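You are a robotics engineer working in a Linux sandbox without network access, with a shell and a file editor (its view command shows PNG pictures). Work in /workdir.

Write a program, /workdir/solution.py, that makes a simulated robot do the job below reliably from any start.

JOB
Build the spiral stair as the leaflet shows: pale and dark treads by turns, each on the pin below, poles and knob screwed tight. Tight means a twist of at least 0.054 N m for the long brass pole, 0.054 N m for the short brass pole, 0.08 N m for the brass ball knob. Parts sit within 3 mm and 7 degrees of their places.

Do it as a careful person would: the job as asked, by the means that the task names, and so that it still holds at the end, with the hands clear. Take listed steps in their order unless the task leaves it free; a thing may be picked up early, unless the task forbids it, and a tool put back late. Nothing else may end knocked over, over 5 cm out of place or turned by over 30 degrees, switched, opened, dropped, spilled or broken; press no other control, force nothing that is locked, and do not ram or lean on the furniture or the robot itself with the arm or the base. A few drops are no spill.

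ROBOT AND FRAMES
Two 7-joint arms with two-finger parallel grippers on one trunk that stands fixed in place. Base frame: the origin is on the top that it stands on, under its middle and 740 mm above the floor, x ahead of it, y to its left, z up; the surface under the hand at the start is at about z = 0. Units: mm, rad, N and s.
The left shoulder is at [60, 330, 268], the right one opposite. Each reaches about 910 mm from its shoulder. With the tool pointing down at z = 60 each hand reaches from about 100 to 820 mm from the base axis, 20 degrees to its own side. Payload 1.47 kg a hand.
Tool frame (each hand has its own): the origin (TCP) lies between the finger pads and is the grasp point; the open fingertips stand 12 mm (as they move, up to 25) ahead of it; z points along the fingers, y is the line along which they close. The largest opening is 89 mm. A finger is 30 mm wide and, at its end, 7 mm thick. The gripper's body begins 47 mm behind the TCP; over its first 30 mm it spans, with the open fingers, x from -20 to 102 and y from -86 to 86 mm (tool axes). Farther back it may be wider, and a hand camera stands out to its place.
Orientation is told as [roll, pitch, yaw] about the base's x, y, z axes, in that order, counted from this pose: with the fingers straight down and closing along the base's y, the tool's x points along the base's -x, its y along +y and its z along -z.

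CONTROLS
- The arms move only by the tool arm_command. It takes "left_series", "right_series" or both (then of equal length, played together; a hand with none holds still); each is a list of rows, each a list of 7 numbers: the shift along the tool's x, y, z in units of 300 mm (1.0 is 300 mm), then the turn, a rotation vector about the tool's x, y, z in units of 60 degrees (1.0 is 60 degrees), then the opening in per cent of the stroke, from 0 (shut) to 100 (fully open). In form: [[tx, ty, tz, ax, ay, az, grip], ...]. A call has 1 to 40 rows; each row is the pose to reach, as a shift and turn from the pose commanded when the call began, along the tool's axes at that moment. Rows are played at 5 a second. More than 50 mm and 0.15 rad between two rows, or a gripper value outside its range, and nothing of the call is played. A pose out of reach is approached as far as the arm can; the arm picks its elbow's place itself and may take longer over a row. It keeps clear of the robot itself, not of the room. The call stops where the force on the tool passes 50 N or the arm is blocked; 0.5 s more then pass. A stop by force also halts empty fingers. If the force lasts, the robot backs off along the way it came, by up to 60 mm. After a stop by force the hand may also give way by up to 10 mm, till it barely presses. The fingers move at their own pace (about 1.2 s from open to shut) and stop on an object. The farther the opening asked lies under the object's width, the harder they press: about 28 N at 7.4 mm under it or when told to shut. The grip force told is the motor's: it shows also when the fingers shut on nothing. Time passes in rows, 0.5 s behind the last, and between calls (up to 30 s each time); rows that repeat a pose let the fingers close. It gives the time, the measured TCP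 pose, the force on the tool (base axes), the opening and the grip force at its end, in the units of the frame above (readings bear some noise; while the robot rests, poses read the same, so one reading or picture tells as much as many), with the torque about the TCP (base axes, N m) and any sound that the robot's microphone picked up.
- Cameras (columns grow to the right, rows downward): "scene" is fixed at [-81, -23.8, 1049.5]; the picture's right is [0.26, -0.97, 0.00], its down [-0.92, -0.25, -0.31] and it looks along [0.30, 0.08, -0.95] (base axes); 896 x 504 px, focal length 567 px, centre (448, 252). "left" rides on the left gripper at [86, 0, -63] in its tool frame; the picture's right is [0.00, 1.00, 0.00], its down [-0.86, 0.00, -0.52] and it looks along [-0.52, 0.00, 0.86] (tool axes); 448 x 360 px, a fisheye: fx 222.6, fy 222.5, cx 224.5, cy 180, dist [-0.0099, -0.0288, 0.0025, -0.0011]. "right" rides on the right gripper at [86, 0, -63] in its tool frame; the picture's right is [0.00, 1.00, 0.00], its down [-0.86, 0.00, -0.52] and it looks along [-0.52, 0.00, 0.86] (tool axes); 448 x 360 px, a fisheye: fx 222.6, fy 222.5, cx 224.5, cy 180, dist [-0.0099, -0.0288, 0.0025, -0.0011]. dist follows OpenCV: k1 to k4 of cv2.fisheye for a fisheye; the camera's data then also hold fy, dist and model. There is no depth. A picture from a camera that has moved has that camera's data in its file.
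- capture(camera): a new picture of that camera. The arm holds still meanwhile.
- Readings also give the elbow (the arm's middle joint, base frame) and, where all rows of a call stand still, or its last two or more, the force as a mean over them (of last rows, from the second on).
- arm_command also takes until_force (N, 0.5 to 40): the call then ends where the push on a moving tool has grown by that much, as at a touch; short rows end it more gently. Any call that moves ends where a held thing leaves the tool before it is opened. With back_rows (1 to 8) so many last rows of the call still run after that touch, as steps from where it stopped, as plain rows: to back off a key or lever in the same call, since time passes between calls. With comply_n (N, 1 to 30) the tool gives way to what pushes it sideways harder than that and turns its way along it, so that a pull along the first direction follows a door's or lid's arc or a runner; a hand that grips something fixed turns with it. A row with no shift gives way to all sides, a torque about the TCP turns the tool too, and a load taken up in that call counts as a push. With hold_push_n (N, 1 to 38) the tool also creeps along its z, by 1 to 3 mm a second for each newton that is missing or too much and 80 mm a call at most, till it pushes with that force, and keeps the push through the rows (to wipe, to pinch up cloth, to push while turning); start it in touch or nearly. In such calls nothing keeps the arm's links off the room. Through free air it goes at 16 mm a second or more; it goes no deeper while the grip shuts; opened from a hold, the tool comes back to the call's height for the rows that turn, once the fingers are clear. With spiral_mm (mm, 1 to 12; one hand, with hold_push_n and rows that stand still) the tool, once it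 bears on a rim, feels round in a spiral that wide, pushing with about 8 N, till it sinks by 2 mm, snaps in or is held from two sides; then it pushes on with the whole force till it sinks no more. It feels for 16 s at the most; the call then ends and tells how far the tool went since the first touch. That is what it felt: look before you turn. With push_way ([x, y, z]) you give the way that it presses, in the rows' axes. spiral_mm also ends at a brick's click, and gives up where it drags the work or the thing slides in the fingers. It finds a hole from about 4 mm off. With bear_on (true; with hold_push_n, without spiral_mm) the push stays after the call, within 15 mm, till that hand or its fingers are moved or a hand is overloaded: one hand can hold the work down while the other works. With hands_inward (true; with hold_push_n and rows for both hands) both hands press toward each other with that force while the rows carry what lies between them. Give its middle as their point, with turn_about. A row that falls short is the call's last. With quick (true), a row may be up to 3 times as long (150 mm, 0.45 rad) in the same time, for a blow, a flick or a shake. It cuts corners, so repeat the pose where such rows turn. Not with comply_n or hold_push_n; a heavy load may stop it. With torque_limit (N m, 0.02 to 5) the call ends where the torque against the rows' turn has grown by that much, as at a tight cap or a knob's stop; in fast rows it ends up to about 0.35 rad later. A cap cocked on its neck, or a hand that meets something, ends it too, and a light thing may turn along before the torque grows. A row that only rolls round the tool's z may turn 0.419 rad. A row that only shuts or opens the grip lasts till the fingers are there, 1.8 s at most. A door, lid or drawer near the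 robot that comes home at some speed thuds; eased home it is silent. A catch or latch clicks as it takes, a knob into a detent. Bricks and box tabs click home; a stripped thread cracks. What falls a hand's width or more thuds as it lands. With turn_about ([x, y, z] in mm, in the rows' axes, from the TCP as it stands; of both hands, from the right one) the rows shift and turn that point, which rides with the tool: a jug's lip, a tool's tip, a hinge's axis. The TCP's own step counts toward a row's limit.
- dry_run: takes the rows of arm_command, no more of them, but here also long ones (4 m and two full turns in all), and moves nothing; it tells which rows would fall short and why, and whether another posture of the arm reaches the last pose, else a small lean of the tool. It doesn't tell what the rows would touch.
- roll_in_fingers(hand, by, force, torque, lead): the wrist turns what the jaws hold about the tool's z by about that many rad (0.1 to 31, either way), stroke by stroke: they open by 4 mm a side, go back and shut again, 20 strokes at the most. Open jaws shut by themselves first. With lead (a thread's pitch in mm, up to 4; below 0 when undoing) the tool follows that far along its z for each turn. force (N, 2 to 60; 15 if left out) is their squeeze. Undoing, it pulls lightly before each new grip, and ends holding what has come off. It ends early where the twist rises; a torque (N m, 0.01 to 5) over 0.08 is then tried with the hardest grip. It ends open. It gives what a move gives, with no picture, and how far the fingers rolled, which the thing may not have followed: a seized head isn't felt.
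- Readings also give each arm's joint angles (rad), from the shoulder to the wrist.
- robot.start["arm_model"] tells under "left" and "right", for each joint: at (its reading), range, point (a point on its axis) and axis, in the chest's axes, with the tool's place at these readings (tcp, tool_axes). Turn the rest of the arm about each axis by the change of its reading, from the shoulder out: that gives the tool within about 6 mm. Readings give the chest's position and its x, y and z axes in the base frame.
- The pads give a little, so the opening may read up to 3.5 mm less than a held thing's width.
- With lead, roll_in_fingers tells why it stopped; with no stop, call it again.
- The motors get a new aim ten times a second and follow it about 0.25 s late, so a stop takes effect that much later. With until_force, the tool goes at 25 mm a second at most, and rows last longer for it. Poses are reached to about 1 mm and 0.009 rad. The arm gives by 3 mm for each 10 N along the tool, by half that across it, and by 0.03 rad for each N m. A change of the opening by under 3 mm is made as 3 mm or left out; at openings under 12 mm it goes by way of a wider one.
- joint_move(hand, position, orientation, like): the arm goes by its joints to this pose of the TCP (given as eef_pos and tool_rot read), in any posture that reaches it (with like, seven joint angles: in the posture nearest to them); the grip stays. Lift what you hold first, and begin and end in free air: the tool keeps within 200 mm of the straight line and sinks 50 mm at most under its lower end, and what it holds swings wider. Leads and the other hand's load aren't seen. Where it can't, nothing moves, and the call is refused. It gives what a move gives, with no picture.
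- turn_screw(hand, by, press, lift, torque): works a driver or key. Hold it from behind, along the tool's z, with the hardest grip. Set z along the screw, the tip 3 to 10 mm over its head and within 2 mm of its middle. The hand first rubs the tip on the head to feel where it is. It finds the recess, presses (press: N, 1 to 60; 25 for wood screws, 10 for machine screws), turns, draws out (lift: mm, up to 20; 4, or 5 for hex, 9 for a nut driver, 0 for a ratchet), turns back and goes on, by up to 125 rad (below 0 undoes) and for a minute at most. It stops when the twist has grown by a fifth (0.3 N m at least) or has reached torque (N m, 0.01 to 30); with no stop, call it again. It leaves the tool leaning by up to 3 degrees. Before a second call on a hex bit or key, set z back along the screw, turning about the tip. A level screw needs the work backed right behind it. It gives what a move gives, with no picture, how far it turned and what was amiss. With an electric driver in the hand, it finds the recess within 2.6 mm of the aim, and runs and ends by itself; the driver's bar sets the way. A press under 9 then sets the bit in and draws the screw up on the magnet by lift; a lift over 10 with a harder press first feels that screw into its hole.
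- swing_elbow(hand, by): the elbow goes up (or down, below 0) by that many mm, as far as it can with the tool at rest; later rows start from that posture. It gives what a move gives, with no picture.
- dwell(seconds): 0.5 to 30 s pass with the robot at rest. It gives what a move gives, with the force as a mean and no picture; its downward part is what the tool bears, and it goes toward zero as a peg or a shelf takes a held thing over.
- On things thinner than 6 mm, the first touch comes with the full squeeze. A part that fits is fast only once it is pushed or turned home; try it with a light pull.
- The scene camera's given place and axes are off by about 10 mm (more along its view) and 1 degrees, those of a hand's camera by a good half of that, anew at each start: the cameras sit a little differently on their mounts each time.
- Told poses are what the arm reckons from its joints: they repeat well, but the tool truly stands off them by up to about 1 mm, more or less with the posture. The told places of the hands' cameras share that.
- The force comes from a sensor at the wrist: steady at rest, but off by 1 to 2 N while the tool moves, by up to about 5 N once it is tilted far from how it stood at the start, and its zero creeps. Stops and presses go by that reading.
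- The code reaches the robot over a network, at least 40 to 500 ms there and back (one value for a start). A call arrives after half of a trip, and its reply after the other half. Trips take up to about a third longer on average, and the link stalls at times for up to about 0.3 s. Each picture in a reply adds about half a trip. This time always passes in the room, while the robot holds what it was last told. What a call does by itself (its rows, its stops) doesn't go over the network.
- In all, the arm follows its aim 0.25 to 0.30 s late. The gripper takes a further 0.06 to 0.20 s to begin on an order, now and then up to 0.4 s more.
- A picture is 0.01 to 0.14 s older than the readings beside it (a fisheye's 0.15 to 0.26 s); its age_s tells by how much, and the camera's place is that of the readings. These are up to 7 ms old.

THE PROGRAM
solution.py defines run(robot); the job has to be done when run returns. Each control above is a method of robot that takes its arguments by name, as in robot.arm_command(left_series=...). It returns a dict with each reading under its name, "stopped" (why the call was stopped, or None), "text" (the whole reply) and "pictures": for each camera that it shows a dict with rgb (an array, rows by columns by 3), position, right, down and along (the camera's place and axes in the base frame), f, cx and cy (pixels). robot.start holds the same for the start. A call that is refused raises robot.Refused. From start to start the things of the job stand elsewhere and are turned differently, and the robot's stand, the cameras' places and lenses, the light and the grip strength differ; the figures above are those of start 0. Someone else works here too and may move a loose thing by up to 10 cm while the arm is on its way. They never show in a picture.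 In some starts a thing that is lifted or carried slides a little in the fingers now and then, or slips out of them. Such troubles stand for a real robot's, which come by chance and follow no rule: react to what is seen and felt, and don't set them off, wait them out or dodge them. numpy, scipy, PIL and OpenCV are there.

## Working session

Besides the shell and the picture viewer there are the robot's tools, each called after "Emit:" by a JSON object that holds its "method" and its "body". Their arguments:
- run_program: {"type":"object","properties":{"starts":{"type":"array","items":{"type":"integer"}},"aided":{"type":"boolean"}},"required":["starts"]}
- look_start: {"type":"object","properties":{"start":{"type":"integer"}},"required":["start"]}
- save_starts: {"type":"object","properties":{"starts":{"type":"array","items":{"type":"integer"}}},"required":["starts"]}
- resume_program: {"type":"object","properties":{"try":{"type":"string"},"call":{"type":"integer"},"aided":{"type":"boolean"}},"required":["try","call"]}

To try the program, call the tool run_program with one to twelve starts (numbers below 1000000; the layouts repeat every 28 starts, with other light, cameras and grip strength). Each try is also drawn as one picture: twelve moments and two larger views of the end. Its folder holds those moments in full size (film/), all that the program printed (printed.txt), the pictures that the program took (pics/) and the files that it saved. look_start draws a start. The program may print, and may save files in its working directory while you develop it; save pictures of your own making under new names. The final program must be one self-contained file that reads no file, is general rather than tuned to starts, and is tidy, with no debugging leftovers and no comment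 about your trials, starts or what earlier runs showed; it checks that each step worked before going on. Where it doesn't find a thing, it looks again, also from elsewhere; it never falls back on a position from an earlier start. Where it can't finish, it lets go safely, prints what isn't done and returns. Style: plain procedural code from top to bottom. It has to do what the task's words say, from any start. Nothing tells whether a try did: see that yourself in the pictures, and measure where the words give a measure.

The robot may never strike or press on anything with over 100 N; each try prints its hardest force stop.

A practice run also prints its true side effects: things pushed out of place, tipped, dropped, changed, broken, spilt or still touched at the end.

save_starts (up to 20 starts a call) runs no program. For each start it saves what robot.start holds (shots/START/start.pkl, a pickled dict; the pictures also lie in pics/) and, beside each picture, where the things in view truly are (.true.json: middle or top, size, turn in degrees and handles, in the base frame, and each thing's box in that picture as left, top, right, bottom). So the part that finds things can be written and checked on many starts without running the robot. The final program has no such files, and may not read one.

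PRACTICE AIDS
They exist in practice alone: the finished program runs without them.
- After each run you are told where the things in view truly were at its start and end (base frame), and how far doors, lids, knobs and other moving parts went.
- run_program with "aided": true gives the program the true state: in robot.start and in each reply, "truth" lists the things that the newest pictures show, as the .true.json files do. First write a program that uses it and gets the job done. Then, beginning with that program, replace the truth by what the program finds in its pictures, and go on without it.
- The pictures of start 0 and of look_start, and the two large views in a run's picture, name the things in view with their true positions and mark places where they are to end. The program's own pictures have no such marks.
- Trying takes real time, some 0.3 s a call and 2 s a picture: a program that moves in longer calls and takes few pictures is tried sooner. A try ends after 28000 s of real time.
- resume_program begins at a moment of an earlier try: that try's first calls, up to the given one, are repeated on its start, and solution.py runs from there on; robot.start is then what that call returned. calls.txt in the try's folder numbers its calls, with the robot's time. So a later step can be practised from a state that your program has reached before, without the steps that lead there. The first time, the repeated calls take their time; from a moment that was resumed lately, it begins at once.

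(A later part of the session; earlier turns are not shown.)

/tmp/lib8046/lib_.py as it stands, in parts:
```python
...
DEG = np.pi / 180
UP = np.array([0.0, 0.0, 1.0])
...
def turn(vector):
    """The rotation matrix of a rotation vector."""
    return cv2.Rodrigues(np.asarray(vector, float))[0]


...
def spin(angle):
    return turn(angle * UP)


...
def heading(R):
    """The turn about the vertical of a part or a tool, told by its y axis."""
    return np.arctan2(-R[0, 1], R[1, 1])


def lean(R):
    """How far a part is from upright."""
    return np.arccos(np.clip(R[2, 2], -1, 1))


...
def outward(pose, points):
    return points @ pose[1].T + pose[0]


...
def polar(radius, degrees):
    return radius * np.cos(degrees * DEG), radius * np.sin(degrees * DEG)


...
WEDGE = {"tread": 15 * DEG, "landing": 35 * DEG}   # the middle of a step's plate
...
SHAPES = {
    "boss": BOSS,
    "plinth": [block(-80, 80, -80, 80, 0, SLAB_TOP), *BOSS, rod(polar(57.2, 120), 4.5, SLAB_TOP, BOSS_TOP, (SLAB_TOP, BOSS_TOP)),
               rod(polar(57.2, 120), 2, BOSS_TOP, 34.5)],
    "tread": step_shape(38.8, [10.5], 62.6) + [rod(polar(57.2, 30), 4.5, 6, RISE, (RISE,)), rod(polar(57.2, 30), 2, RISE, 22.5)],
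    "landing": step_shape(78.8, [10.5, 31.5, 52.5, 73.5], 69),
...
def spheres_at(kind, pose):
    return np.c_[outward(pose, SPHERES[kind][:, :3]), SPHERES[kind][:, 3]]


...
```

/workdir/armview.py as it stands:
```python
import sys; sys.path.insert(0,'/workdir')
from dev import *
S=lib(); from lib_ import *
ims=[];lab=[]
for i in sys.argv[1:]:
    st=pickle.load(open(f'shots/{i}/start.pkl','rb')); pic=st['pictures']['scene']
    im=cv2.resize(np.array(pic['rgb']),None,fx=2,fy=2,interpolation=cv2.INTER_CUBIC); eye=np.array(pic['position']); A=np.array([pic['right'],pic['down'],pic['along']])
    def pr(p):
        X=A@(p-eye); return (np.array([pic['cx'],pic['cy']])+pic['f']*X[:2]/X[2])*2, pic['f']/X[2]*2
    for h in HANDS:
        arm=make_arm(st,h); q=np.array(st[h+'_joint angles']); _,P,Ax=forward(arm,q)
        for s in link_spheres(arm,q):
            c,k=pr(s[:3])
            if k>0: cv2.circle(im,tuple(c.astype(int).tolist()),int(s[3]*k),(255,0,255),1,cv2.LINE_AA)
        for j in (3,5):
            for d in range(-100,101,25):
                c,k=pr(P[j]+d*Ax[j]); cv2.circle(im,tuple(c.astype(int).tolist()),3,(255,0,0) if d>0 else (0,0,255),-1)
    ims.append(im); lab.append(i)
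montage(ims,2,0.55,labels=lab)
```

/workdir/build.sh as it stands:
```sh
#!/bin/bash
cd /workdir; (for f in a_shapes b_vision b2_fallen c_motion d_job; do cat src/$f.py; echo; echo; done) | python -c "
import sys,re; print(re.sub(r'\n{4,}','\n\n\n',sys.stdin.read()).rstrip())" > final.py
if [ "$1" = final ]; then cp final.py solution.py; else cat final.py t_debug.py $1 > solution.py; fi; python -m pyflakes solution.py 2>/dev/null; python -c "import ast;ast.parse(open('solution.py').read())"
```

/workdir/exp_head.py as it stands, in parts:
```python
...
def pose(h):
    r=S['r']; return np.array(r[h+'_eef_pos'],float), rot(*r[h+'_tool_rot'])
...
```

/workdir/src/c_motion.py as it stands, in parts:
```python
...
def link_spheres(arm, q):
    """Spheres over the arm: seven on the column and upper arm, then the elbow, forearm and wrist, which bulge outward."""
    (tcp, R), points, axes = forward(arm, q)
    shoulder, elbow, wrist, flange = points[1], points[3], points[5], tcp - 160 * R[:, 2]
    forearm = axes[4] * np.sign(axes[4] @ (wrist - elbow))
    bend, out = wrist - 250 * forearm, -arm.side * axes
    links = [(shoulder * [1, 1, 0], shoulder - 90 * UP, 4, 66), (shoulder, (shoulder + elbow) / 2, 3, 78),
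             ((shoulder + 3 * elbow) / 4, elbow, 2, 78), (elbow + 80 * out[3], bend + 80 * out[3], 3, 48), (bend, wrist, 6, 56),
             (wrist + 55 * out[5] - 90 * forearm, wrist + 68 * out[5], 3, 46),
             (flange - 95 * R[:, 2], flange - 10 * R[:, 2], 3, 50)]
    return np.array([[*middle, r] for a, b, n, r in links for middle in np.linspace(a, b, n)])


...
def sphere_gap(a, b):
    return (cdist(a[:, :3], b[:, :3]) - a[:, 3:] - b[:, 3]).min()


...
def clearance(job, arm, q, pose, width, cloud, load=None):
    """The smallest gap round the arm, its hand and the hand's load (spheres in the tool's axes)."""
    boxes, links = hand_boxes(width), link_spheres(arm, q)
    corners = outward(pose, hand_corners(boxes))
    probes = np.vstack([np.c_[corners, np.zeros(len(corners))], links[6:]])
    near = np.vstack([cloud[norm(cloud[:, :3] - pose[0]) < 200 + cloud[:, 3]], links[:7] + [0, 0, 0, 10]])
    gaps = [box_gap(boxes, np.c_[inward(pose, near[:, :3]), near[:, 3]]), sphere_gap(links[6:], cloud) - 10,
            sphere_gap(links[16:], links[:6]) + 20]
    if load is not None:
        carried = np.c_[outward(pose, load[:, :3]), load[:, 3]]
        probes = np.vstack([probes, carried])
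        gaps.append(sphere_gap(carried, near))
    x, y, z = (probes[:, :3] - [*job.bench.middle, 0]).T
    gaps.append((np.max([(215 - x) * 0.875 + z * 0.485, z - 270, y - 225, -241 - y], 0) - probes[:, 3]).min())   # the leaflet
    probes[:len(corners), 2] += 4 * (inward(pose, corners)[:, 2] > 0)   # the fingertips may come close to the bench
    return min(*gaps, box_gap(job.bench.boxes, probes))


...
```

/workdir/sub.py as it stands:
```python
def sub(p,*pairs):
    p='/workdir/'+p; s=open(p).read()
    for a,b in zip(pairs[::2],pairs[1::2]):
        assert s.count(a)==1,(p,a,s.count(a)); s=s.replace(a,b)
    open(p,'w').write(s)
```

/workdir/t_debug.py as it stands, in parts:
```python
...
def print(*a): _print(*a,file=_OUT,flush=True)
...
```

```bash
cd /workdir
cat > mock2.py <<'E'
import sys; import mockjob; from mockjob import *
ST=pickle.load(open('/workdir/states.pkl','rb')); old=mockjob.truth_parts
seed=int(sys.argv[1]); moves=int(os.environ.get('MOVES',0))
def settle(p,x0):
    """rest a flat step on mat / bench / edge"""
    R=spin(heading(p.pose[1])); pts=outward((p.pose[0]*[1,1,0],R),np.c_[SHAPES[p.kind][0].corners,np.zeros(len(SHAPES[p.kind][0].corners))]); c=pts.mean(0)
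    for edge,sgn in ((x0-125,1),(x0+220,-1)):
        d=(pts[:,0]-edge)*sgn
        if (c[0]-edge)*sgn<0:
            if d.max()<0: p.pose=(p.pose[0]*[1,1,0],R); return
            a=np.arctan(10/max(-d.min(),25)); T=turn([0,-a*sgn,0]); piv=np.array([edge+sgn*d.min(),c[1],0]); p.pose=(piv+T@(p.pose[0]*[1,1,0]-piv),T@R); return
    p.pose=(np.array([*p.pose[0][:2],10]),R)
for i in map(int,sys.argv[2:]):
    rng=np.random.default_rng(seed*100+i)
    def parts(m):
        out=[Record(**p) for p in ST[i]['loose']] if i in ST else old(m)
        for p in out:
            if 'pole' not in p.kind: p.pose=(p.pose[0]+rng.normal(0,[1,1,.5]),turn(rng.normal(0,[.01,.01,.02]))@p.pose[1])
        for k in rng.permutation(len(out))[:moves]:
            p=out[k]
            if 'pole' in p.kind: continue
            keep=p.pose; cloud=np.vstack([spheres_at(o.kind,o.pose) for o in out if o is not p]+[spheres_at('plinth',(np.array([*m.job.bench.middle,10]),np.eye(3)))])
            for _ in range(50):
                p.pose=(keep[0]+[*polar(rng.uniform(30,100),rng.uniform(0,360)),0],spin(rng.uniform(-.5,.5))@keep[1]); sp=spheres_at(p.kind,p.pose); x0,y0=m.job.bench.middle
                if sphere_gap(sp,cloud)>5 and sp[:,0].max()<x0+212 and sp[:,0].min()>125 and abs(sp[:,1]-y0).max()<400:
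                    if p.kind in WEDGE: settle(p,x0)
                    elif sp[:,0].min()<x0-120: continue
                    break
            else: p.pose=keep
        return out
    mockjob.truth_parts=parts
    m=one(i)
    if m.job.steps:
        j=m.job; print('   LEFT',j.bench.middle,[(p.kind,np.round(p.pose[0]).tolist(),round(heading(p.pose[1])/DEG),round(lean(p.pose[1])/DEG)) for p in j.loose]); j.robot=None; pickle.dump(j,open(f'/tmp/fail_{seed}_{i}.pkl','wb'))
E
cat > mockall2.sh <<'E'
cd /workdir; (python mock2.py $1 $(seq 0 2 27) > /tmp/m0_$1.txt 2>&1 & python mock2.py $1 $(seq 1 2 27) > /tmp/m1_$1.txt 2>&1; wait); cat /tmp/m0_$1.txt /tmp/m1_$1.txt | cut -c1-${2:-230}
E
time bash mockall2.sh 1
```

```text
0 29s 478 l0 r0 l45 l-15 l0 l0 l0 l0 l0 l-60>l0 r0 r140>r0 l-140>r30 r15 l81>l53>l0(12s)
2 11s 419 l0 r-30 l0 l0 l0 l0 l45 l30 l0 r0>r30 l30 l15 r0 r45 l58>l0
4 22s 500 l0 r0 l0 l0 r-80>r-30 r0 l0>r0 l30 l0 r20>r30 r0 l160>l0 r0>r15(3s) r-30 l58>l0
6 19s 471 l0 r0 r0 r15 l30 l0 r0 l-45 l0 l0>l15 l-140>l30 l0>l15 r-60>r45 r45 l58>l0
8 16s 463 l0 r30 l-15 l0 r45 l15 l100>r0 r45 l0 l0 l30 r-140>r30 r-160>l0 r45 l58>l0
10 29s 499 l0 r0 l30 l15 l0>l15 l15 l0>l15 l0 l0 l30 r140>r0 r0>r0 r140>r0 r15 l81>l53>l0(9s)
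12 33s 540 l0 r-45 l0 l0 r60>r-30 r15 l45 r20>r0 l0 l15 l60>l0 r160>r30 r80>r0 r0>r0 l81>l53>l0(10s)
14 19s 483 l0 r0 l0 l0 l45 l15 l45 l30 l0 r140>l0 r40>l0 r0>l0 r120>r0 r15 l53>l0
16 25s 514 l0 r-45 l0 l-15 r40>r45 l0 r0>r0 r0 l0 l0>r30 l30 l15 rB125>r0 r0>r45 l51>l53>l0(7s)
18 25s 534 l0 r0 l30 l15 r-45 l0 r-160>r30 r0 l0 l0>r-15 l-140>l15 l45 rB85>l-30 r0 l81>l53>l0(7s)
20 30s 515 l0 r140>r-45 l30 r-15 l30 l15 l0 l-80>l0 l0 r-45 l80>l15(3s) l45 r80>l-45 r0>r15 l81>l53>l0(11s)
22 19s 485 l0 r-45 l0 l0 r30 l0 l-15 l30 l0 r120>r0 r20>r30 l140>l-15 r120>r0 r0 l53>l0
24 19s 472 l0 r-30 r15 l0 l0 l0 l0>l-15(3s) r45 l0 l45 r0>l-45 r80>l-45 r-60>r30 r-15 l53>l0
26 18s 471 l0 r-15 l15 l15 r-30 l-15 l0 r45 l0 l0 r0>r45 l0>l0 r-100>r-30 r0 l53>l0
1 21s 472 l0 l-45 l0 l0 l30 r0 rB25>l-45(3s) l15 l0 l0 r-180>l0 r0>r45 r-140>r15 r-15 l53>l0
3 18s 476 l0 r-45 l0 l0 rB-55>l0 r0 r0>r0 r0 l0 l0 r15 l100>l0 r40>r0 r45 l53>l0
5 23s 496 l0 r0 r0 l0 l0 r30 rB25>l-15 r40>r0 l0 r0>r0 r45 l-60>l0 r-140>r45 r30 l53>l0
7 28s 510 l0 r-15 l15 l0 l60>l0 l0 r0>r45 l0 l0 lB-155>l15 r0 l30 lB-55>l0 r-30 l110>l53>l0(8s)
9 24s 523 l0 r-30 r160>r0 l0 r20>l-15 r0 r0>r30 r15 l0 l0>r30 r15 l15 r140>l0 r45 l110>l53>l0(4s)
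11 33s 562 l0 r-30 l45 r0 r-30 l60>l0 l0>l0 r0>l0 l0 l30 r40>l0 r160>r30 l-160>r15 r20>r45 l110>l53>l0(7s)
13 28s 511 l0 r-30 r30 r15 l45 l0 l30 r15 l0 l80>l-30(3s) l0>l0 r160>r0 l-60>l-30 r-30 l52>l53>l0(8s)
15 14s 452 l0 r0 r45 r0 r45 l0 r0 l0 l0 l0>r-15 l-140>r15 l30 rB85>r45 r0 l0
17 18s 474 l0 r-30 l0 l0 r-60>r-30 l0 r0>r30 r30 l0 l0>r30 l30 l15 r40>r30 r0>r0 l0
19 24s 484 l0 r0 l0 r0 l30 l15 l0>l15 l15 l0 r-45 l-140>l15 l30 rB125>r0 r-45 l81>l53>l0(10s)
21 22s 499 l0 r0 r30 l-15 l0>l0 l0 r160>r0 l30 l0 l15 r0 l15 r-60>l-45 r40>r0 l110>l53>l0(5s)
23 29s 496 l0 r30 l-15 l0 l30 r15 l45 r-30 l0 rB85>l-30 r45 r0>r0 l40>l0 r0>r0 l81>l53>l0(11s)
25 23s 485 l0 r-45 l30 l0 r-80>l15 r0 r-180>r-15(3s) r0 l0 l-20>l0 l30 r0>r45 r120>r0 r15 l0
27 47s 561 l0 r-30 r15 r-15 l-100>r-30 r0 l-20>r-15 l20>l15(3s) l0 l0 l-140>r15 r-20>r30 r80>r45 r20>r30 l111>l58>l0(22s)
real	5m52.186s
user	10m58.885s
sys	0m0.320s
```

```bash
cd /workdir; python - <<'E'
from sub import sub
sub('src/c_motion.py','''seven on the column and upper arm, then the elbow, forearm and wrist, which bulge outward."""''','''nine on the column, shoulder and upper arm, then the elbow, forearm and wrist.
    The shoulder bulges inward, the elbow and the wrist outward."""''',
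'''    links = [(shoulder * [1, 1, 0], shoulder - 90 * UP, 4, 66), (shoulder, (shoulder + elbow) / 2, 3, 78),
             ((shoulder + 3 * elbow) / 4, elbow, 2, 78), (elbow + 80 * out[3], bend + 80 * out[3], 3, 48), (bend, wrist, 6, 56),
             (wrist + 55 * out[5] - 90 * forearm, wrist + 68 * out[5], 3, 46),
             (flange - 95 * R[:, 2], flange - 10 * R[:, 2], 3, 50)]
''','''    links = [(shoulder * [1, 1, 0], shoulder - 90 * UP, 4, 66), (shoulder - 65 * out[1], (2 * shoulder + elbow) / 3 - 65 * out[1], 2, 55),
             (shoulder, (shoulder + elbow) / 2, 3, 78), ((shoulder + 3 * elbow) / 4, elbow, 2, 78),
             (elbow + 80 * out[3], bend + 80 * out[3], 3, 48), (bend, wrist, 6, 56),
             (wrist + 55 * out[5] - 90 * forearm, wrist + 68 * out[5], 3, 46), (flange - 95 * R[:, 2], flange - 10 * R[:, 2], 3, 50)]
''')
for f in ('src/c_motion.py','mock.py'):
    s=open(f).read()
    for a,b in (('links[6:]','links[8:]'),('links[:7]','links[:9]'),('links[16:]','links[18:]'),('links[:6]','links[:8]')): s=s.replace(a,b)
    open(f,'w').write(s)
E
python armview.py 0 12 20 1
```

```text
(no output)
```

View /tmp/v.png

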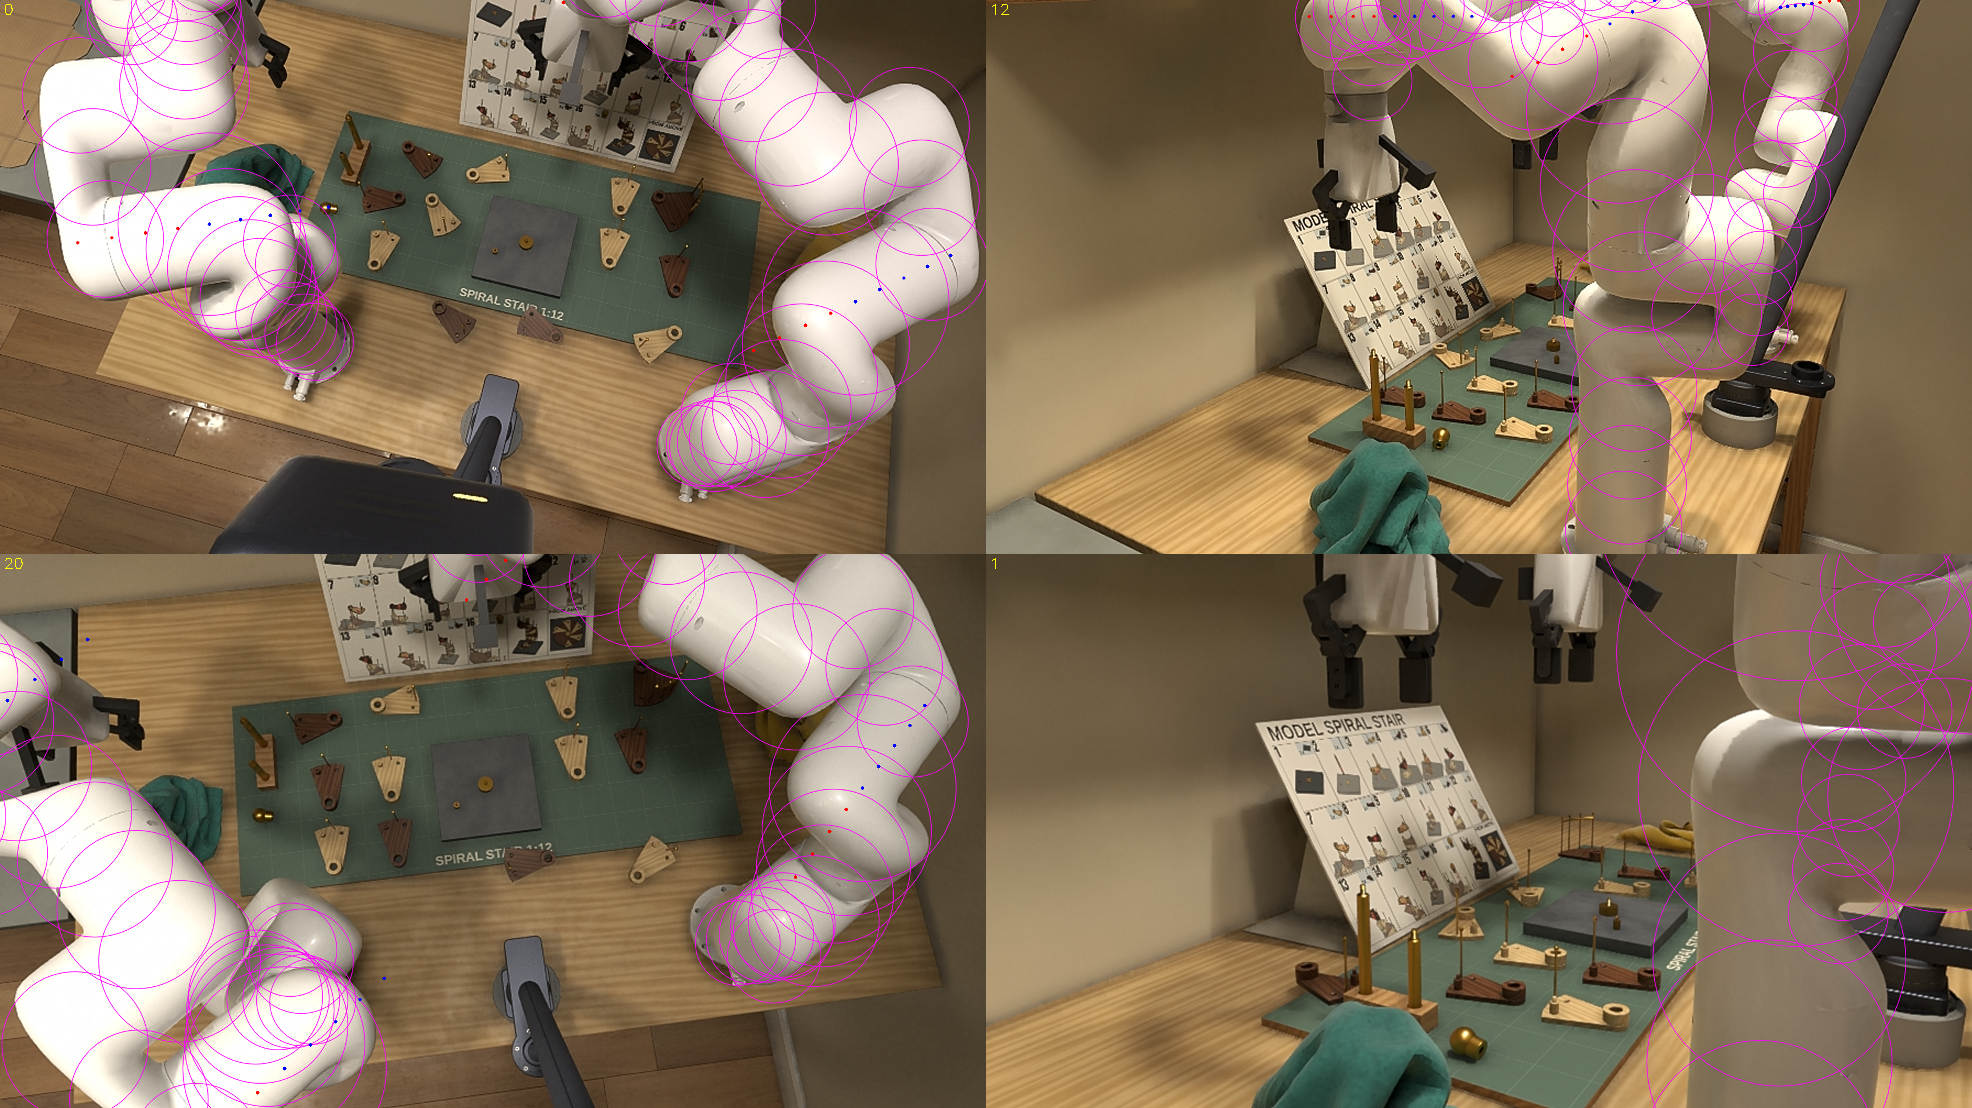

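```bash
cd /workdir; sed -e 's/for s in link_spheres(arm,q):/for s in link_spheres(arm,q)[4:6]:/; s/(255,0,255),1/(255,0,255) if h=="left" else (0,200,255),2/; s/for j in (3,5)/for j in (1,)/' armview.py > /tmp/av.py; python /tmp/av.py 0 12 20 2 5 7
```

```text
(no output)
```

View /tmp/v.png

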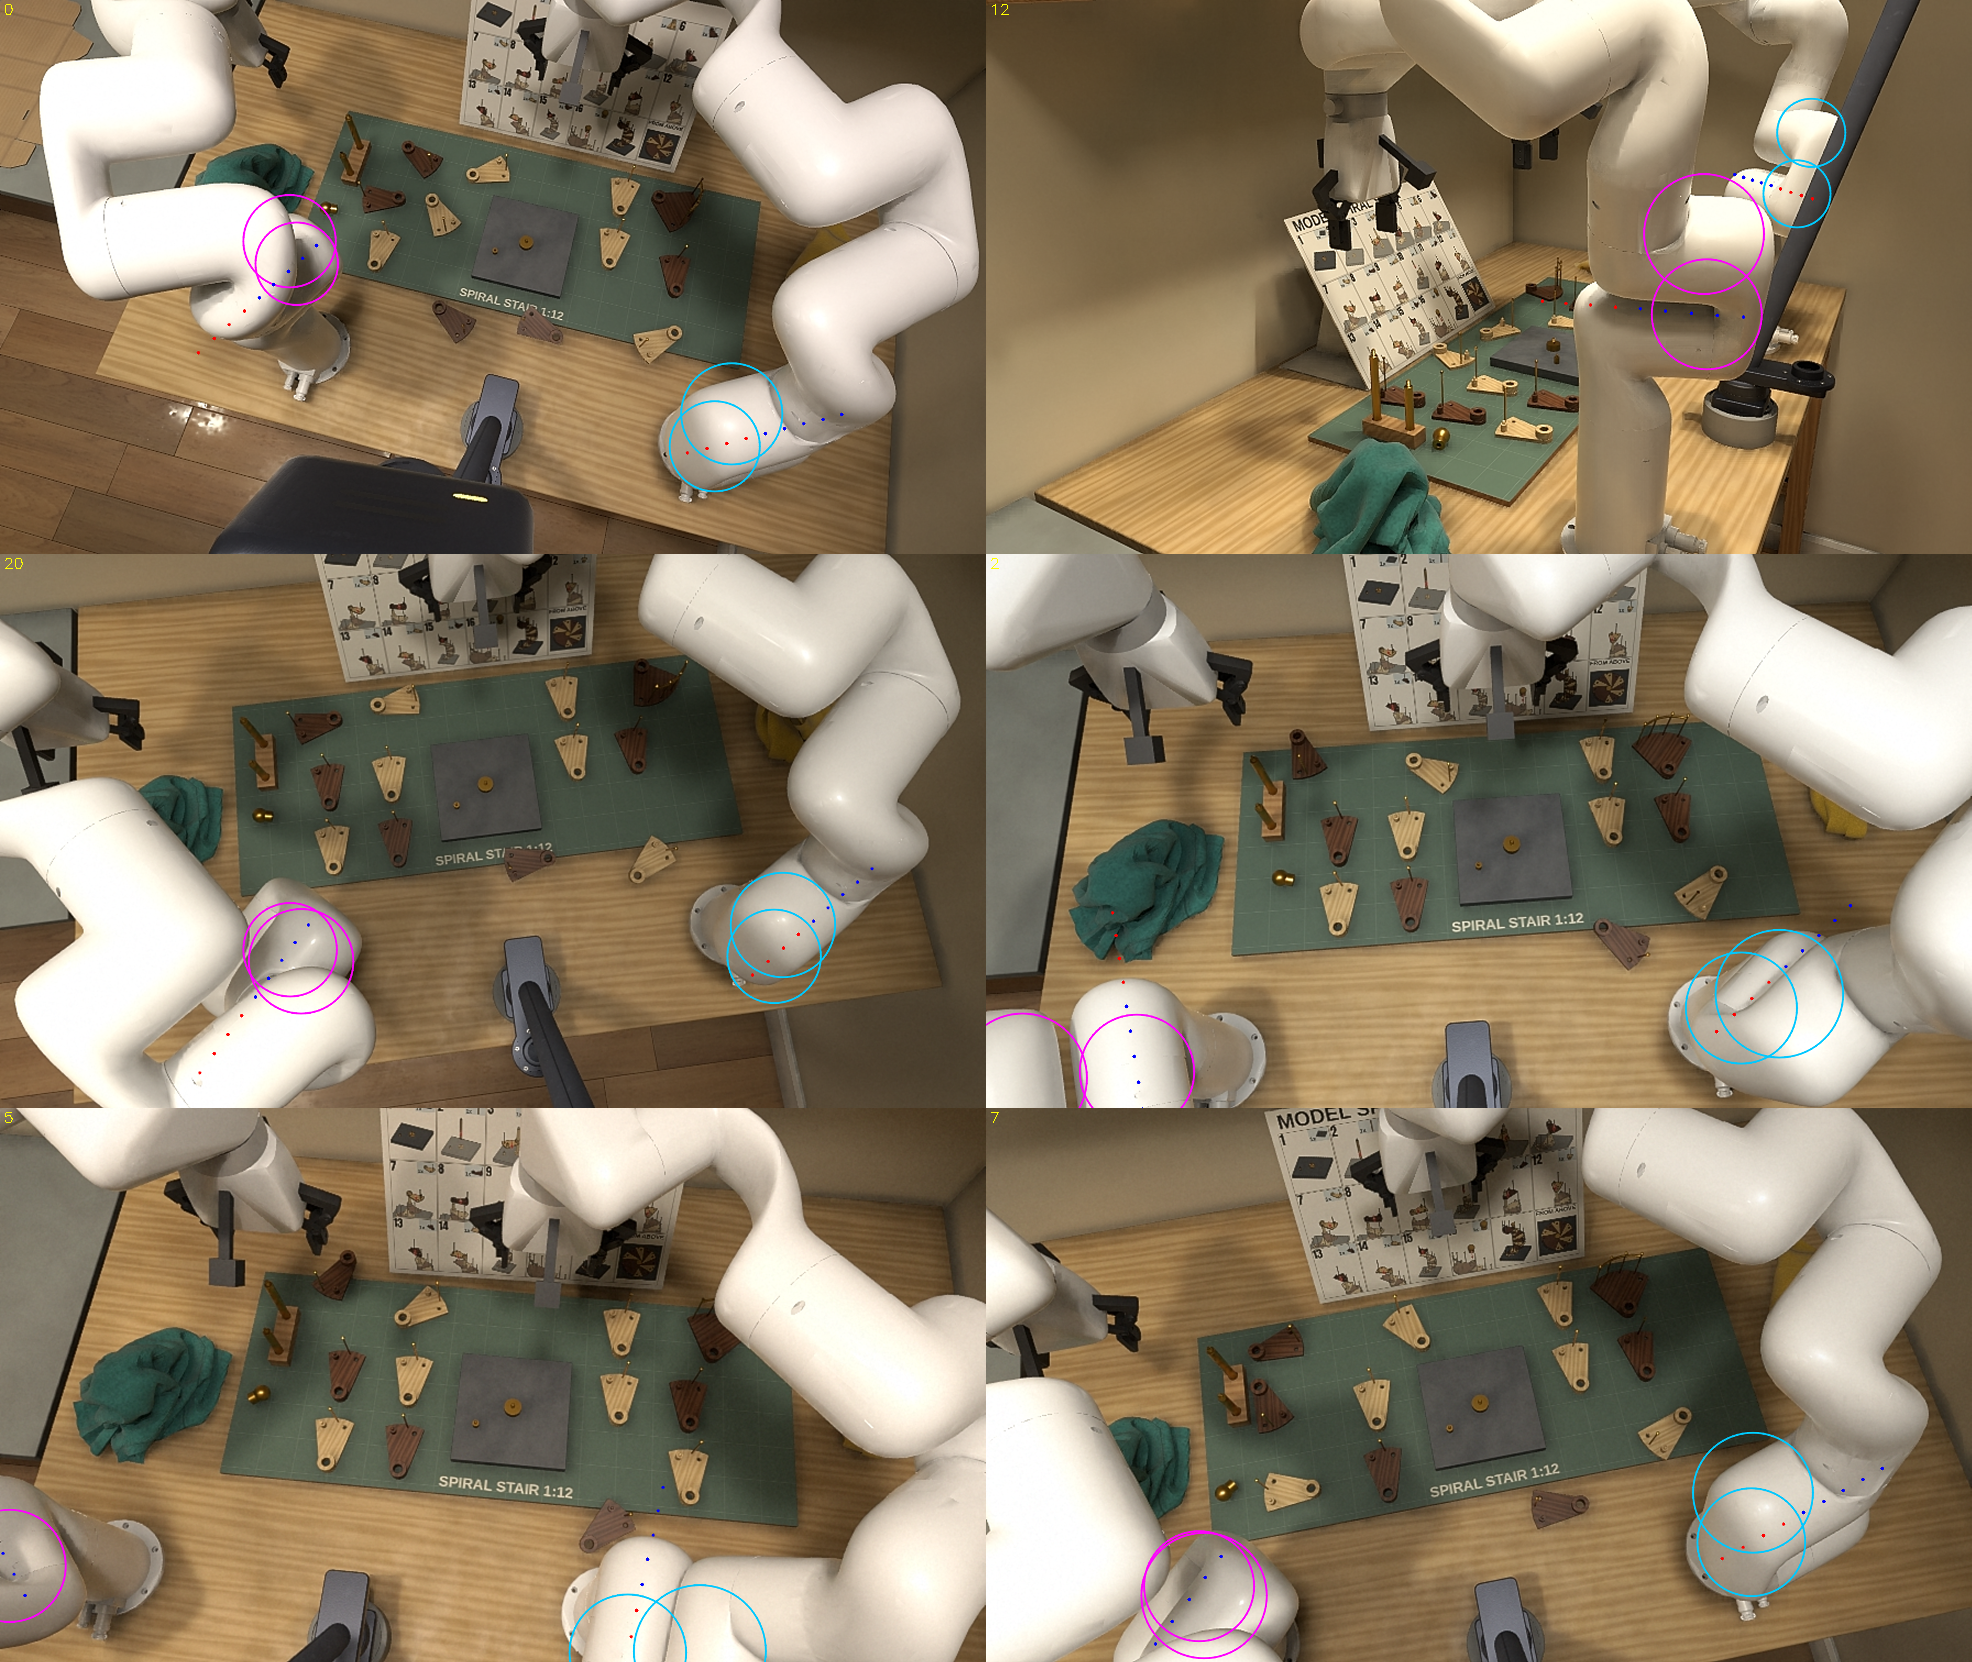

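```bash
cd /workdir; sed -i 's/(shoulder - 65 \* out\[1\], (2 \* shoulder + elbow) \/ 3 - 65 \* out\[1\], 2, 55)/(shoulder - 75 * out[1], (2 * shoulder + elbow) \/ 3 - 75 * out[1], 2, 55)/' src/c_motion.py; grep -n "75 \* out" src/c_motion.py; time MOVES=6 bash mockall2.sh 2 300
```

```text
59:    links = [(shoulder * [1, 1, 0], shoulder - 90 * UP, 4, 66), (shoulder - 75 * out[1], (2 * shoulder + elbow) / 3 - 75 * out[1], 2, 55),
0 29s 507 l0 l30 l0 r0 l0 l0 l120>l0 r0 l0 r80>l-15 r-30 r20>r30 l40>l0 r15 l81>l53>l0(11s)
2 13s 448 l0 r-30 r-30 l0 l0 l0 r0>r15 l30 l0 l15 r0 l-40>l0 l0 r-45 l58>l0
4 28s 511 l0 r0 l0 l0 r-80>l-15 r0 r20>r0 l30 l0 l45 r0>r15 l60>l0 r0>r15 r45 l52>l53>l0(8s)
6 34s 524 l0 r0 r0 r0 r-15 r15 l30 l0>r-15 l0 l60>r45 l-140>r45 l120>l30 r-60>r45 r45 l81>l53>l0(13s)
8 16s 459 l0 r15 r15 l30 l-15 r45 l40>r0 l45 l0 l0 l0 r-140>r15 r-180>r15 r30 l53>l0
10 27s 503 l0 r-30 l30 l15 l30 r0 r-80>l0 l0 l0 l45 l120>l15 r0>l30 r-80>r0 r0 l51>l53>l0(10s)
12 27s 516 l0 r-45 r0 l45 l0 r30 r0 r40>r0 l0 r0>r0 l40>l0 l100>r-30 rB-115>r15 r0>r0 l81>l53>l0(8s)
14 15s 461 l0 r0 l45 r-45 r45 r0 l45 l15 l0 r140>r15 l30 l20>l0 r120>r0 r0 l53>l0
16 17s 468 l0 r0 r-45 l0 l0 r15 r0>r45 l30 l0 l15 r-60>r30 l15 r140>l0 r0 l58>l0
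18 26s 511 l0 r0 l30 l0 r-45 r0 r0>l-30 l60>r-15 l0 l-45 l-140>l15 l30 r0>r0 r0 l81>l53>l0(8s)
20 21s 466 l0 r0 l45 l0 l30 r0 l-30 l0 l0 r-45 l45 l45 r80>r-15 r0>r15 l81>l53>l0(10s)
22 24s 527 l0 l30 r0 l0 l0 r45 r-100>r30 r0>r30 l0 l0>l0 r-140>r45 l140>l-15 r120>r0 r0 l58>l0
24 18s 488 l0 l15 l0 r-15 l0 l0 r0 r0>r15 l0 r80>r15 l60>r15 l30 r0>r30 r-15 l53>l0
26 24s 507 l0 l15 l15 l-100>l15 l0 r0>r45 r0 r0>l-15 l0 l0 r-100>l0 r140>r15 l-20>l0 r0 l53>l0
1 21s 487 l0 r-45 l0 l15 l-45 r0 l45 l15 l0 rB165>l0 r20>r0(3s) l0>l0 r-140>r15 r-15 l53>l0
3 18s 484 l0 r0 r120>r-15 r-45 l40>l0 r0 r0>r0 l30 l0 l15 l0 l-120>l0 r-20>r15 r45 l53>l0
5 21s 489 l0 l30 r0 l0 l30 r30 r60>r0 r40>r0 l0 rB85>r0 r45 l20>r0 r60>r45 r30 l53>l0
7 29s 503 l0 r45 l15 r-15 r80>r45 l15 r120>r-15 r0 l0 lB45>l0 l0 l30 l-20>l0 r-45 l81>l53>l0(10s)
9 25s 505 l0 r0 l30 l15 l30 r45 l45 r-60>r0 l0 r140>l0 r0>l0 r0>r15 rB-75>r0 r45 l110>l53>l0(5s)
11 24s 521 l0 r-45 l45 l-45 r-30 r-45 l-45 r0>r0 l0 r0>r0 l-160>r-15 l45 r40>r0 r20>r45 l110>l53>l0(5s)
13 17s 486 l0 l15 r-15 r-30 l0 l0 l30 l0 l0 l40>l0 r120>l-15 r0>r0 l-80>r30 r30 l58>l0
15 16s 474 l0 l30 l30 l0 r-15 l0 r0 l20>r-30 l0 l0>r-15 l-140>l45 l45 rB-75>r-30 r0 l0
17 12s 427 l0 r-45 l0 l-15 r30 r30 rB65>r30 l30 l0 l45 l30 l0 r40>r30 r0>r0 l0
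19 24s 476 l0 r0 l0 r-45 l15 r0 l45 l60>l30 l0 r0 l15 r-45 l-140>l15 r-45 l81>l53>l0(10s)
21 28s 527 l0 r-45 r30 r-45 l0>r-30 l0 l0>r0 l30 l0 r160>r0 r-60>r0 l100>l0 rB-135>r15 r0 l110>l53>l0(5s)
23 26s 486 l0 r0 l0 l0 l30 l0 l45 r-30 l0 r20>l0 r45 r0>r0 l-140>l15 r0>r0 l81>l53>l0(12s)
25 16s 467 l0 r0 l0 r-30 r45 r0 r-180>r45 r0 l0 r60>r45 l30 l15 r20>r45 r0 l30>l0
27 26s 507 l0 r-45 r15 l0 l45 l-15 l0 l-15 l0 l-100>r0 r0>r0 r-100>r-30 lB65>l0 r45 l110>l53>l0(8s)
real	5m18.112s
user	10m17.464s
sys	0m0.305s
```

```bash
cd /workdir; grep -h "left the tool" runs/0{27,28,31,32}*/debug.txt | sed -E "s/.*(arm_command|joint_move|roll_in_fingers).*stopped([^']{0,30}).*\] (\[[^]]*\]) (\[[^]]*\])/\1 \2 \3 \4/" | cut -c1-140; grep -h "take_stock" runs/0{27,28,31,32}*/debug.txt | grep -E "(tre|lan|sho|lon)[0-9.]*[PD]?/l" | cut -c1-200; grep -h -c "left_on_pole\|find_fallen" runs/0{28,31,32}*/debug.txt | tr '\n' ' '; ./build.sh
```

```text
arm_command  in row 5 (left hand): the hel [173.7, 20.8, 109.4] [330.1, -379.3, 250.1]
arm_command  in row 6 (right hand): the he [330.5, 324.6, 249.6] [274.5, -195.7, 117.7]
arm_command  in row 6 (right hand): the he [331.2, 324.6, 250.3] [347.7, -275.1, 114.4]
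arm_command  in row 5 (left hand): the hel [437.4, 365.0, 194.5] [327.8, -375.8, 250.0]
joint_move  (right hand): the held thing  [327.9, 424.0, 250.3] [339.8, -199.2, 132.2]
joint_move  (right hand): the held thing  [327.7, 424.2, 250.2] [326.1, -156.8, 220.2]
arm_command  in row 4 (left hand): the hel [494.1, -109.5, 222.4] [327.3, -375.9, 250.2]
arm_command  in row 6 (right hand): the he [327.4, 423.6, 249.5] [386.0, -229.6, 114.6]
arm_command  in row 5 (right hand): the he [330.7, 437.1, 250.6] [154.1, -196.2, 112.0]
arm_command  in row 5 (left hand): the hel [149.7, 11.4, 111.0] [326.8, -473.8, 250.0]
arm_command  in row 6 (left hand): the hel [418.7, 71.8, 114.2] [326.7, -474.1, 249.9]
arm_command  in row 6 (right hand): the he [328.1, 316.5, 250.4] [389.0, -282.3, 115.1]
arm_command  in row 5 (left hand): the hel [418.3, 70.1, 115.4] [328.0, -483.4, 250.0]
arm_command  in row 5 (right hand): the he [323.4, 272.2, 249.9] [452.5, -164.0, 119.0]
arm_command  in row 6 (right hand): the he [323.8, 272.0, 249.7] [348.5, -346.5, 115.3]
arm_command  in row 6 (left hand): the hel [282.2, 176.7, 119.2] [326.9, -478.6, 250.1]
arm_command  in row 4 (left hand): the hel [314.0, 70.1, 231.8] [332.7, -475.4, 249.9]
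joint_move  (left hand): the held thing l [361.0, 47.2, 234.9] [333.2, -475.5, 250.1]
arm_command  in row 5 (right hand): the he [332.6, 324.7, 249.9] [340.6, -191.3, 119.0]
joint_move  (right hand): the held thing  [332.3, 415.6, 250.4] [436.4, -186.7, 325.7]
arm_command  in row 4 (left hand): the hel [158.4, -139.1, 160.1] [330.0, -426.0, 249.7]
  [307] take_stock True 9v 26s stair [321.1, -80.7, 10.0] y2.5 l0.0 tre0.92P tre0.84D tre0.79D tre0.77D lan0.77 tre0.76P tre0.67P sho0.56 kno0.72/l81 tre0.80P/l90
  [302] take_stock True 9v 23s stair [325.6, -31.3, 10.0] y1.2 l0.0 tre0.86P tre0.81D tre0.80D tre0.77P tre0.74P lan0.66 sho0.51 kno0.64/l81 tre0.63D/l110
0 0 0 0 0 0 0 0 0 0 0 0 0 0 0 0 0 0 0 0 0 0 0 0 0 0 0 0 2 2 0 2 0 0 grep: runs/027*/debug.txt: No such file or directory
grep: runs/027*/debug.txt: No such file or directory
```

```bash
cd /workdir; grep -n -B4 -A22 "tre0.80P/l90" runs/032_start60/debug.txt | cut -c1-220; grep -n -B4 -A22 "tre0.63D/l110" runs/032_start63/debug.txt | cut -c1-220; grep -A8 "slipped" runs/032_start62/debug.txt | cut -c1-200
```

```text
65-    269 arm_command ['time: 591.2', 'stopped in row 4 (left hand): the held thing left the tool; the commanded pose is now the measured one'] [314.0, 70.1, 231.8] [332.7, -475.4, 249.9]
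66-tread 5: the tread slipped out of the fingers
67-  [307] left_on_pole False [320.3, -80.5, 96.3] y-146.2 l2.5 q0.44
68-  [307] find_fallen tread at [375.0, 70.0]: [319.0, 80.6, 78.9] y21.7 l90.4 q0.80
69:  [307] take_stock True 9v 26s stair [321.1, -80.7, 10.0] y2.5 l0.0 tre0.92P tre0.84D tre0.79D tre0.77D lan0.77 tre0.76P tre0.67P sho0.56 kno0.72/l81 tre0.80P/l90
70-  [307] choose tread 5: [319.0, 80.6, 78.9] y21.7 l90.4 0.8s left y-0 l90 w17.0 to [397.9, 64.3, 53.7] y5.1 l40.0
71-  [321] pick_up [318.3, 81.4, 78.2] y21.0 l90.0 q0.70 w16.6
72-  [328] see_load q0.76/0.76 d[-1.5, -0.3, 4.4] r[-0.3, 0.5, -0.6] w16.6
73-  [331] feel True off [-0.0, -0.9, 5.6] F[-0.5, -0.3, 1.2] w16.6
74-  [368] take_stock True 9v 15s stair [321.0, -80.4, 10.0] y2.3 l0.0 tre0.91P tre0.86P tre0.85D tre0.80D tre0.76P lan0.75 tre0.74D tre0.70P sho0.53 kno0.65/l81
75-  [368] choose tread 5: [384.0, 61.5, 11.2] y-2.1 l0.8 0.3s left y-165 l28 w24
76-  [381] pick_up [383.9, 62.4, 10.5] y-2.3 l0.1 q0.88 w24.0
77-    383 joint_move ['time: 817.7', 'heard: thud', 'stopped (left hand): the held thing left the tool; the commanded pose is now the measured one'] [361.0, 47.2, 234.9] [333.2, -475.5, 250.1]
78-    SOUND 383 joint_move ['heard: thud']
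79-tread 5: the tread slipped out of the fingers
80-  [420] take_stock True 9v 16s stair [321.1, -80.5, 10.0] y2.4 l0.0 tre0.89P tre0.87P tre0.85D tre0.80D lan0.77 tre0.77P tre0.74D tre0.68P sho0.51 kno0.65/l81
81-  [420] choose tread 5: [372.8, 51.7, 10.5] y-0.0 l0.8 0.4s left y-165 l28 w24
82-  [433] pick_up [372.9, 53.1, 10.2] y-0.2 l0.4 q0.87 w24.0
83-  [440] see_load q0.87/0.87 d[0.2, -0.3, 0.5] r[-0.2, 0.2, -0.2] w24.0
84-  [440] line_up stair [321.1, -80.8, 10.0] y1.4 l0.0 axis [321.3, -80.2, 107.0] tool [324.6, -64.7, 137.5] y76.3 l152.2
85-  [444] feel True off [0.3, 0.2, 5.7] F[0.0, 0.9, -0.1] w24.0
86-  [447] feel True off [-0.5, -0.3, 6.3] F[-0.2, 0.8, 0.5] w24.0
87-  [450] feel False off [0.0, -0.0, -0.1] F[-0.1, 0.3, 0.0] w24.0
88-  [452] see_load q0.79/0.79 d[-0.2, 0.2, 0.5] r[0.0, -0.2, -0.0] w24.0
89-  [452] turn_to_pin 1.88 q0.79 below y-146.4 z145.1
90-  [454] feel True off [0.3, -0.3, 3.8] F[-0.2, 0.5, 0.3] w24.0
91-  [455] see_load q0.78/0.78 d[0.4, -0.2, 0.1] r[-0.0, 0.4, 0.0] w24.0
80-    260 arm_command ['time: 622.4', 'stopped in row 4 (left hand): the held thing left the tool; the commanded pose is now the measured one'] [158.4, -139.1, 160.1] [330.0, -426.0, 249.7]
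81-tread 6: the tread slipped out of the fingers
82-  [302] left_on_pole False [325.7, -31.6, 121.6] y-118.8 l1.5 q0.31
83-  [302] find_fallen tread at [163.0, -93.0]: [197.6, -217.9, 26.9] y-142.5 l109.6 q0.63
84:  [302] take_stock True 9v 23s stair [325.6, -31.3, 10.0] y1.2 l0.0 tre0.86P tre0.81D tre0.80D tre0.77P tre0.74P lan0.66 sho0.51 kno0.64/l81 tre0.63D/l110
85-  [302] choose tread 6: [197.6, -217.9, 26.9] y-142.5 l109.6 0.5s right y-0 l90 w6 to [348.9, 114.0, 20.1] y109.8 l40.0
86-  [314] pick_up [197.4, -217.4, 26.6] y-143.7 l110.1 q0.75 w5.9
87-  [319] see_load q0.85/0.86 d[-1.1, 1.1, -0.3] r[-0.5, -1.0, -0.2] w5.9
88-  [322] feel True off [0.1, -0.0, 6.0] F[-0.7, 0.8, 0.3] w5.9
89-  [363] take_stock True 9v 15s stair [325.0, -31.0, 10.0] y1.1 l0.0 tre0.85D tre0.85P tre0.85D tre0.81D tre0.80P tre0.79P lan0.67 sho0.56 kno0.68/l81
90-  [363] choose tread 6: [344.7, 115.7, 8.7] y108.3 l0.8 0.4s right y-165 l28 w24
91-  [371] pick_up [344.5, 114.3, 9.2] y108.0 l0.4 q0.80 w24.1
92-  [378] see_load q0.84/0.84 d[1.8, 0.4, 0.3] r[-0.2, 0.2, 0.4] w24.1
93-  [378] line_up stair [324.8, -31.4, 10.0] y1.4 l0.0 axis [324.4, -30.2, 124.0] tool [319.9, -14.4, 153.6] y106.8 l151.9
94-  [382] feel True off [0.3, -0.1, 6.5] F[-1.0, 0.2, -0.1] w24.1
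95-  [385] feel True off [0.3, 0.2, 7.0] F[-0.9, -0.2, 0.6] w24.1
96-  [388] feel True off [-0.2, -0.8, 6.6] F[-0.6, 0.1, 0.0] w24.1
97-  [391] feel True off [0.2, -0.5, 6.8] F[-0.5, 0.2, 0.0] w24.1
98-  [394] feel True off [0.9, 0.0, 5.7] F[-0.5, -0.2, -0.3] w24.1
99-  [397] feel True off [-0.3, 0.1, 6.2] F[0.3, 0.0, 0.1] w24.1
100-  [400] feel False off [-0.6, -0.5, 0.6] F[-0.5, 0.3, -0.5] w24.1
101-  [402] see_load q0.79/0.80 d[1.2, -0.2, 0.6] r[0.1, 3.3, 0.0] w24.1
102-  [402] turn_to_pin -0.56 q0.77 below y-118.4 z161.8
103-  [404] feel True off [-0.2, -0.6, 3.6] F[-0.6, -0.2, 0.3] w24.1
104-  [405] see_load q0.76/0.76 d[-0.6, -0.0, -0.3] r[-0.3, -1.4, 0.1] w24.1
105-  [405] turn_to_pin -0.47 q0.79 below y-118.6 z154.2
106-  [408] check_seated q0.71 d[0.6, -0.7, -0.8] r[1.6, -0.0, -0.8]
landing: the landing slipped out of the fingers
  [559] take_stock True 9v 19s stair [325.2, 20.8, 10.0] y0.4 l0.0 lan0.78 kno0.71/l81
  [559] choose landing: [434.5, -200.6, 10.3] y-147.1 l0.0 0.4s right y-145 l28 w24
  [572] pick_up [434.9, -201.1, 10.0] y-147.2 l0.7 q0.76 w24.0
  [579] see_load q0.86/0.86 d[0.1, 0.2, -0.3] r[-0.2, -0.3, 0.9] w24.0
  [579] line_up stair [325.9, 20.4, 10.0] y0.0 l0.0 axis [325.8, 19.2, 226.0] tool [334.7, 6.4, 255.6] y-54.1 l151.7
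  [583] feel False off [0.1, 0.2, -0.8] F[0.3, 0.2, -0.3] w24.0
  [585] see_load q0.87/0.88 d[0.2, 0.1, 0.1] r[-0.0, -0.1, -0.0] w24.0
  [585] turn_to_pin 0.54 q0.89 below y60.6 z263.6
```

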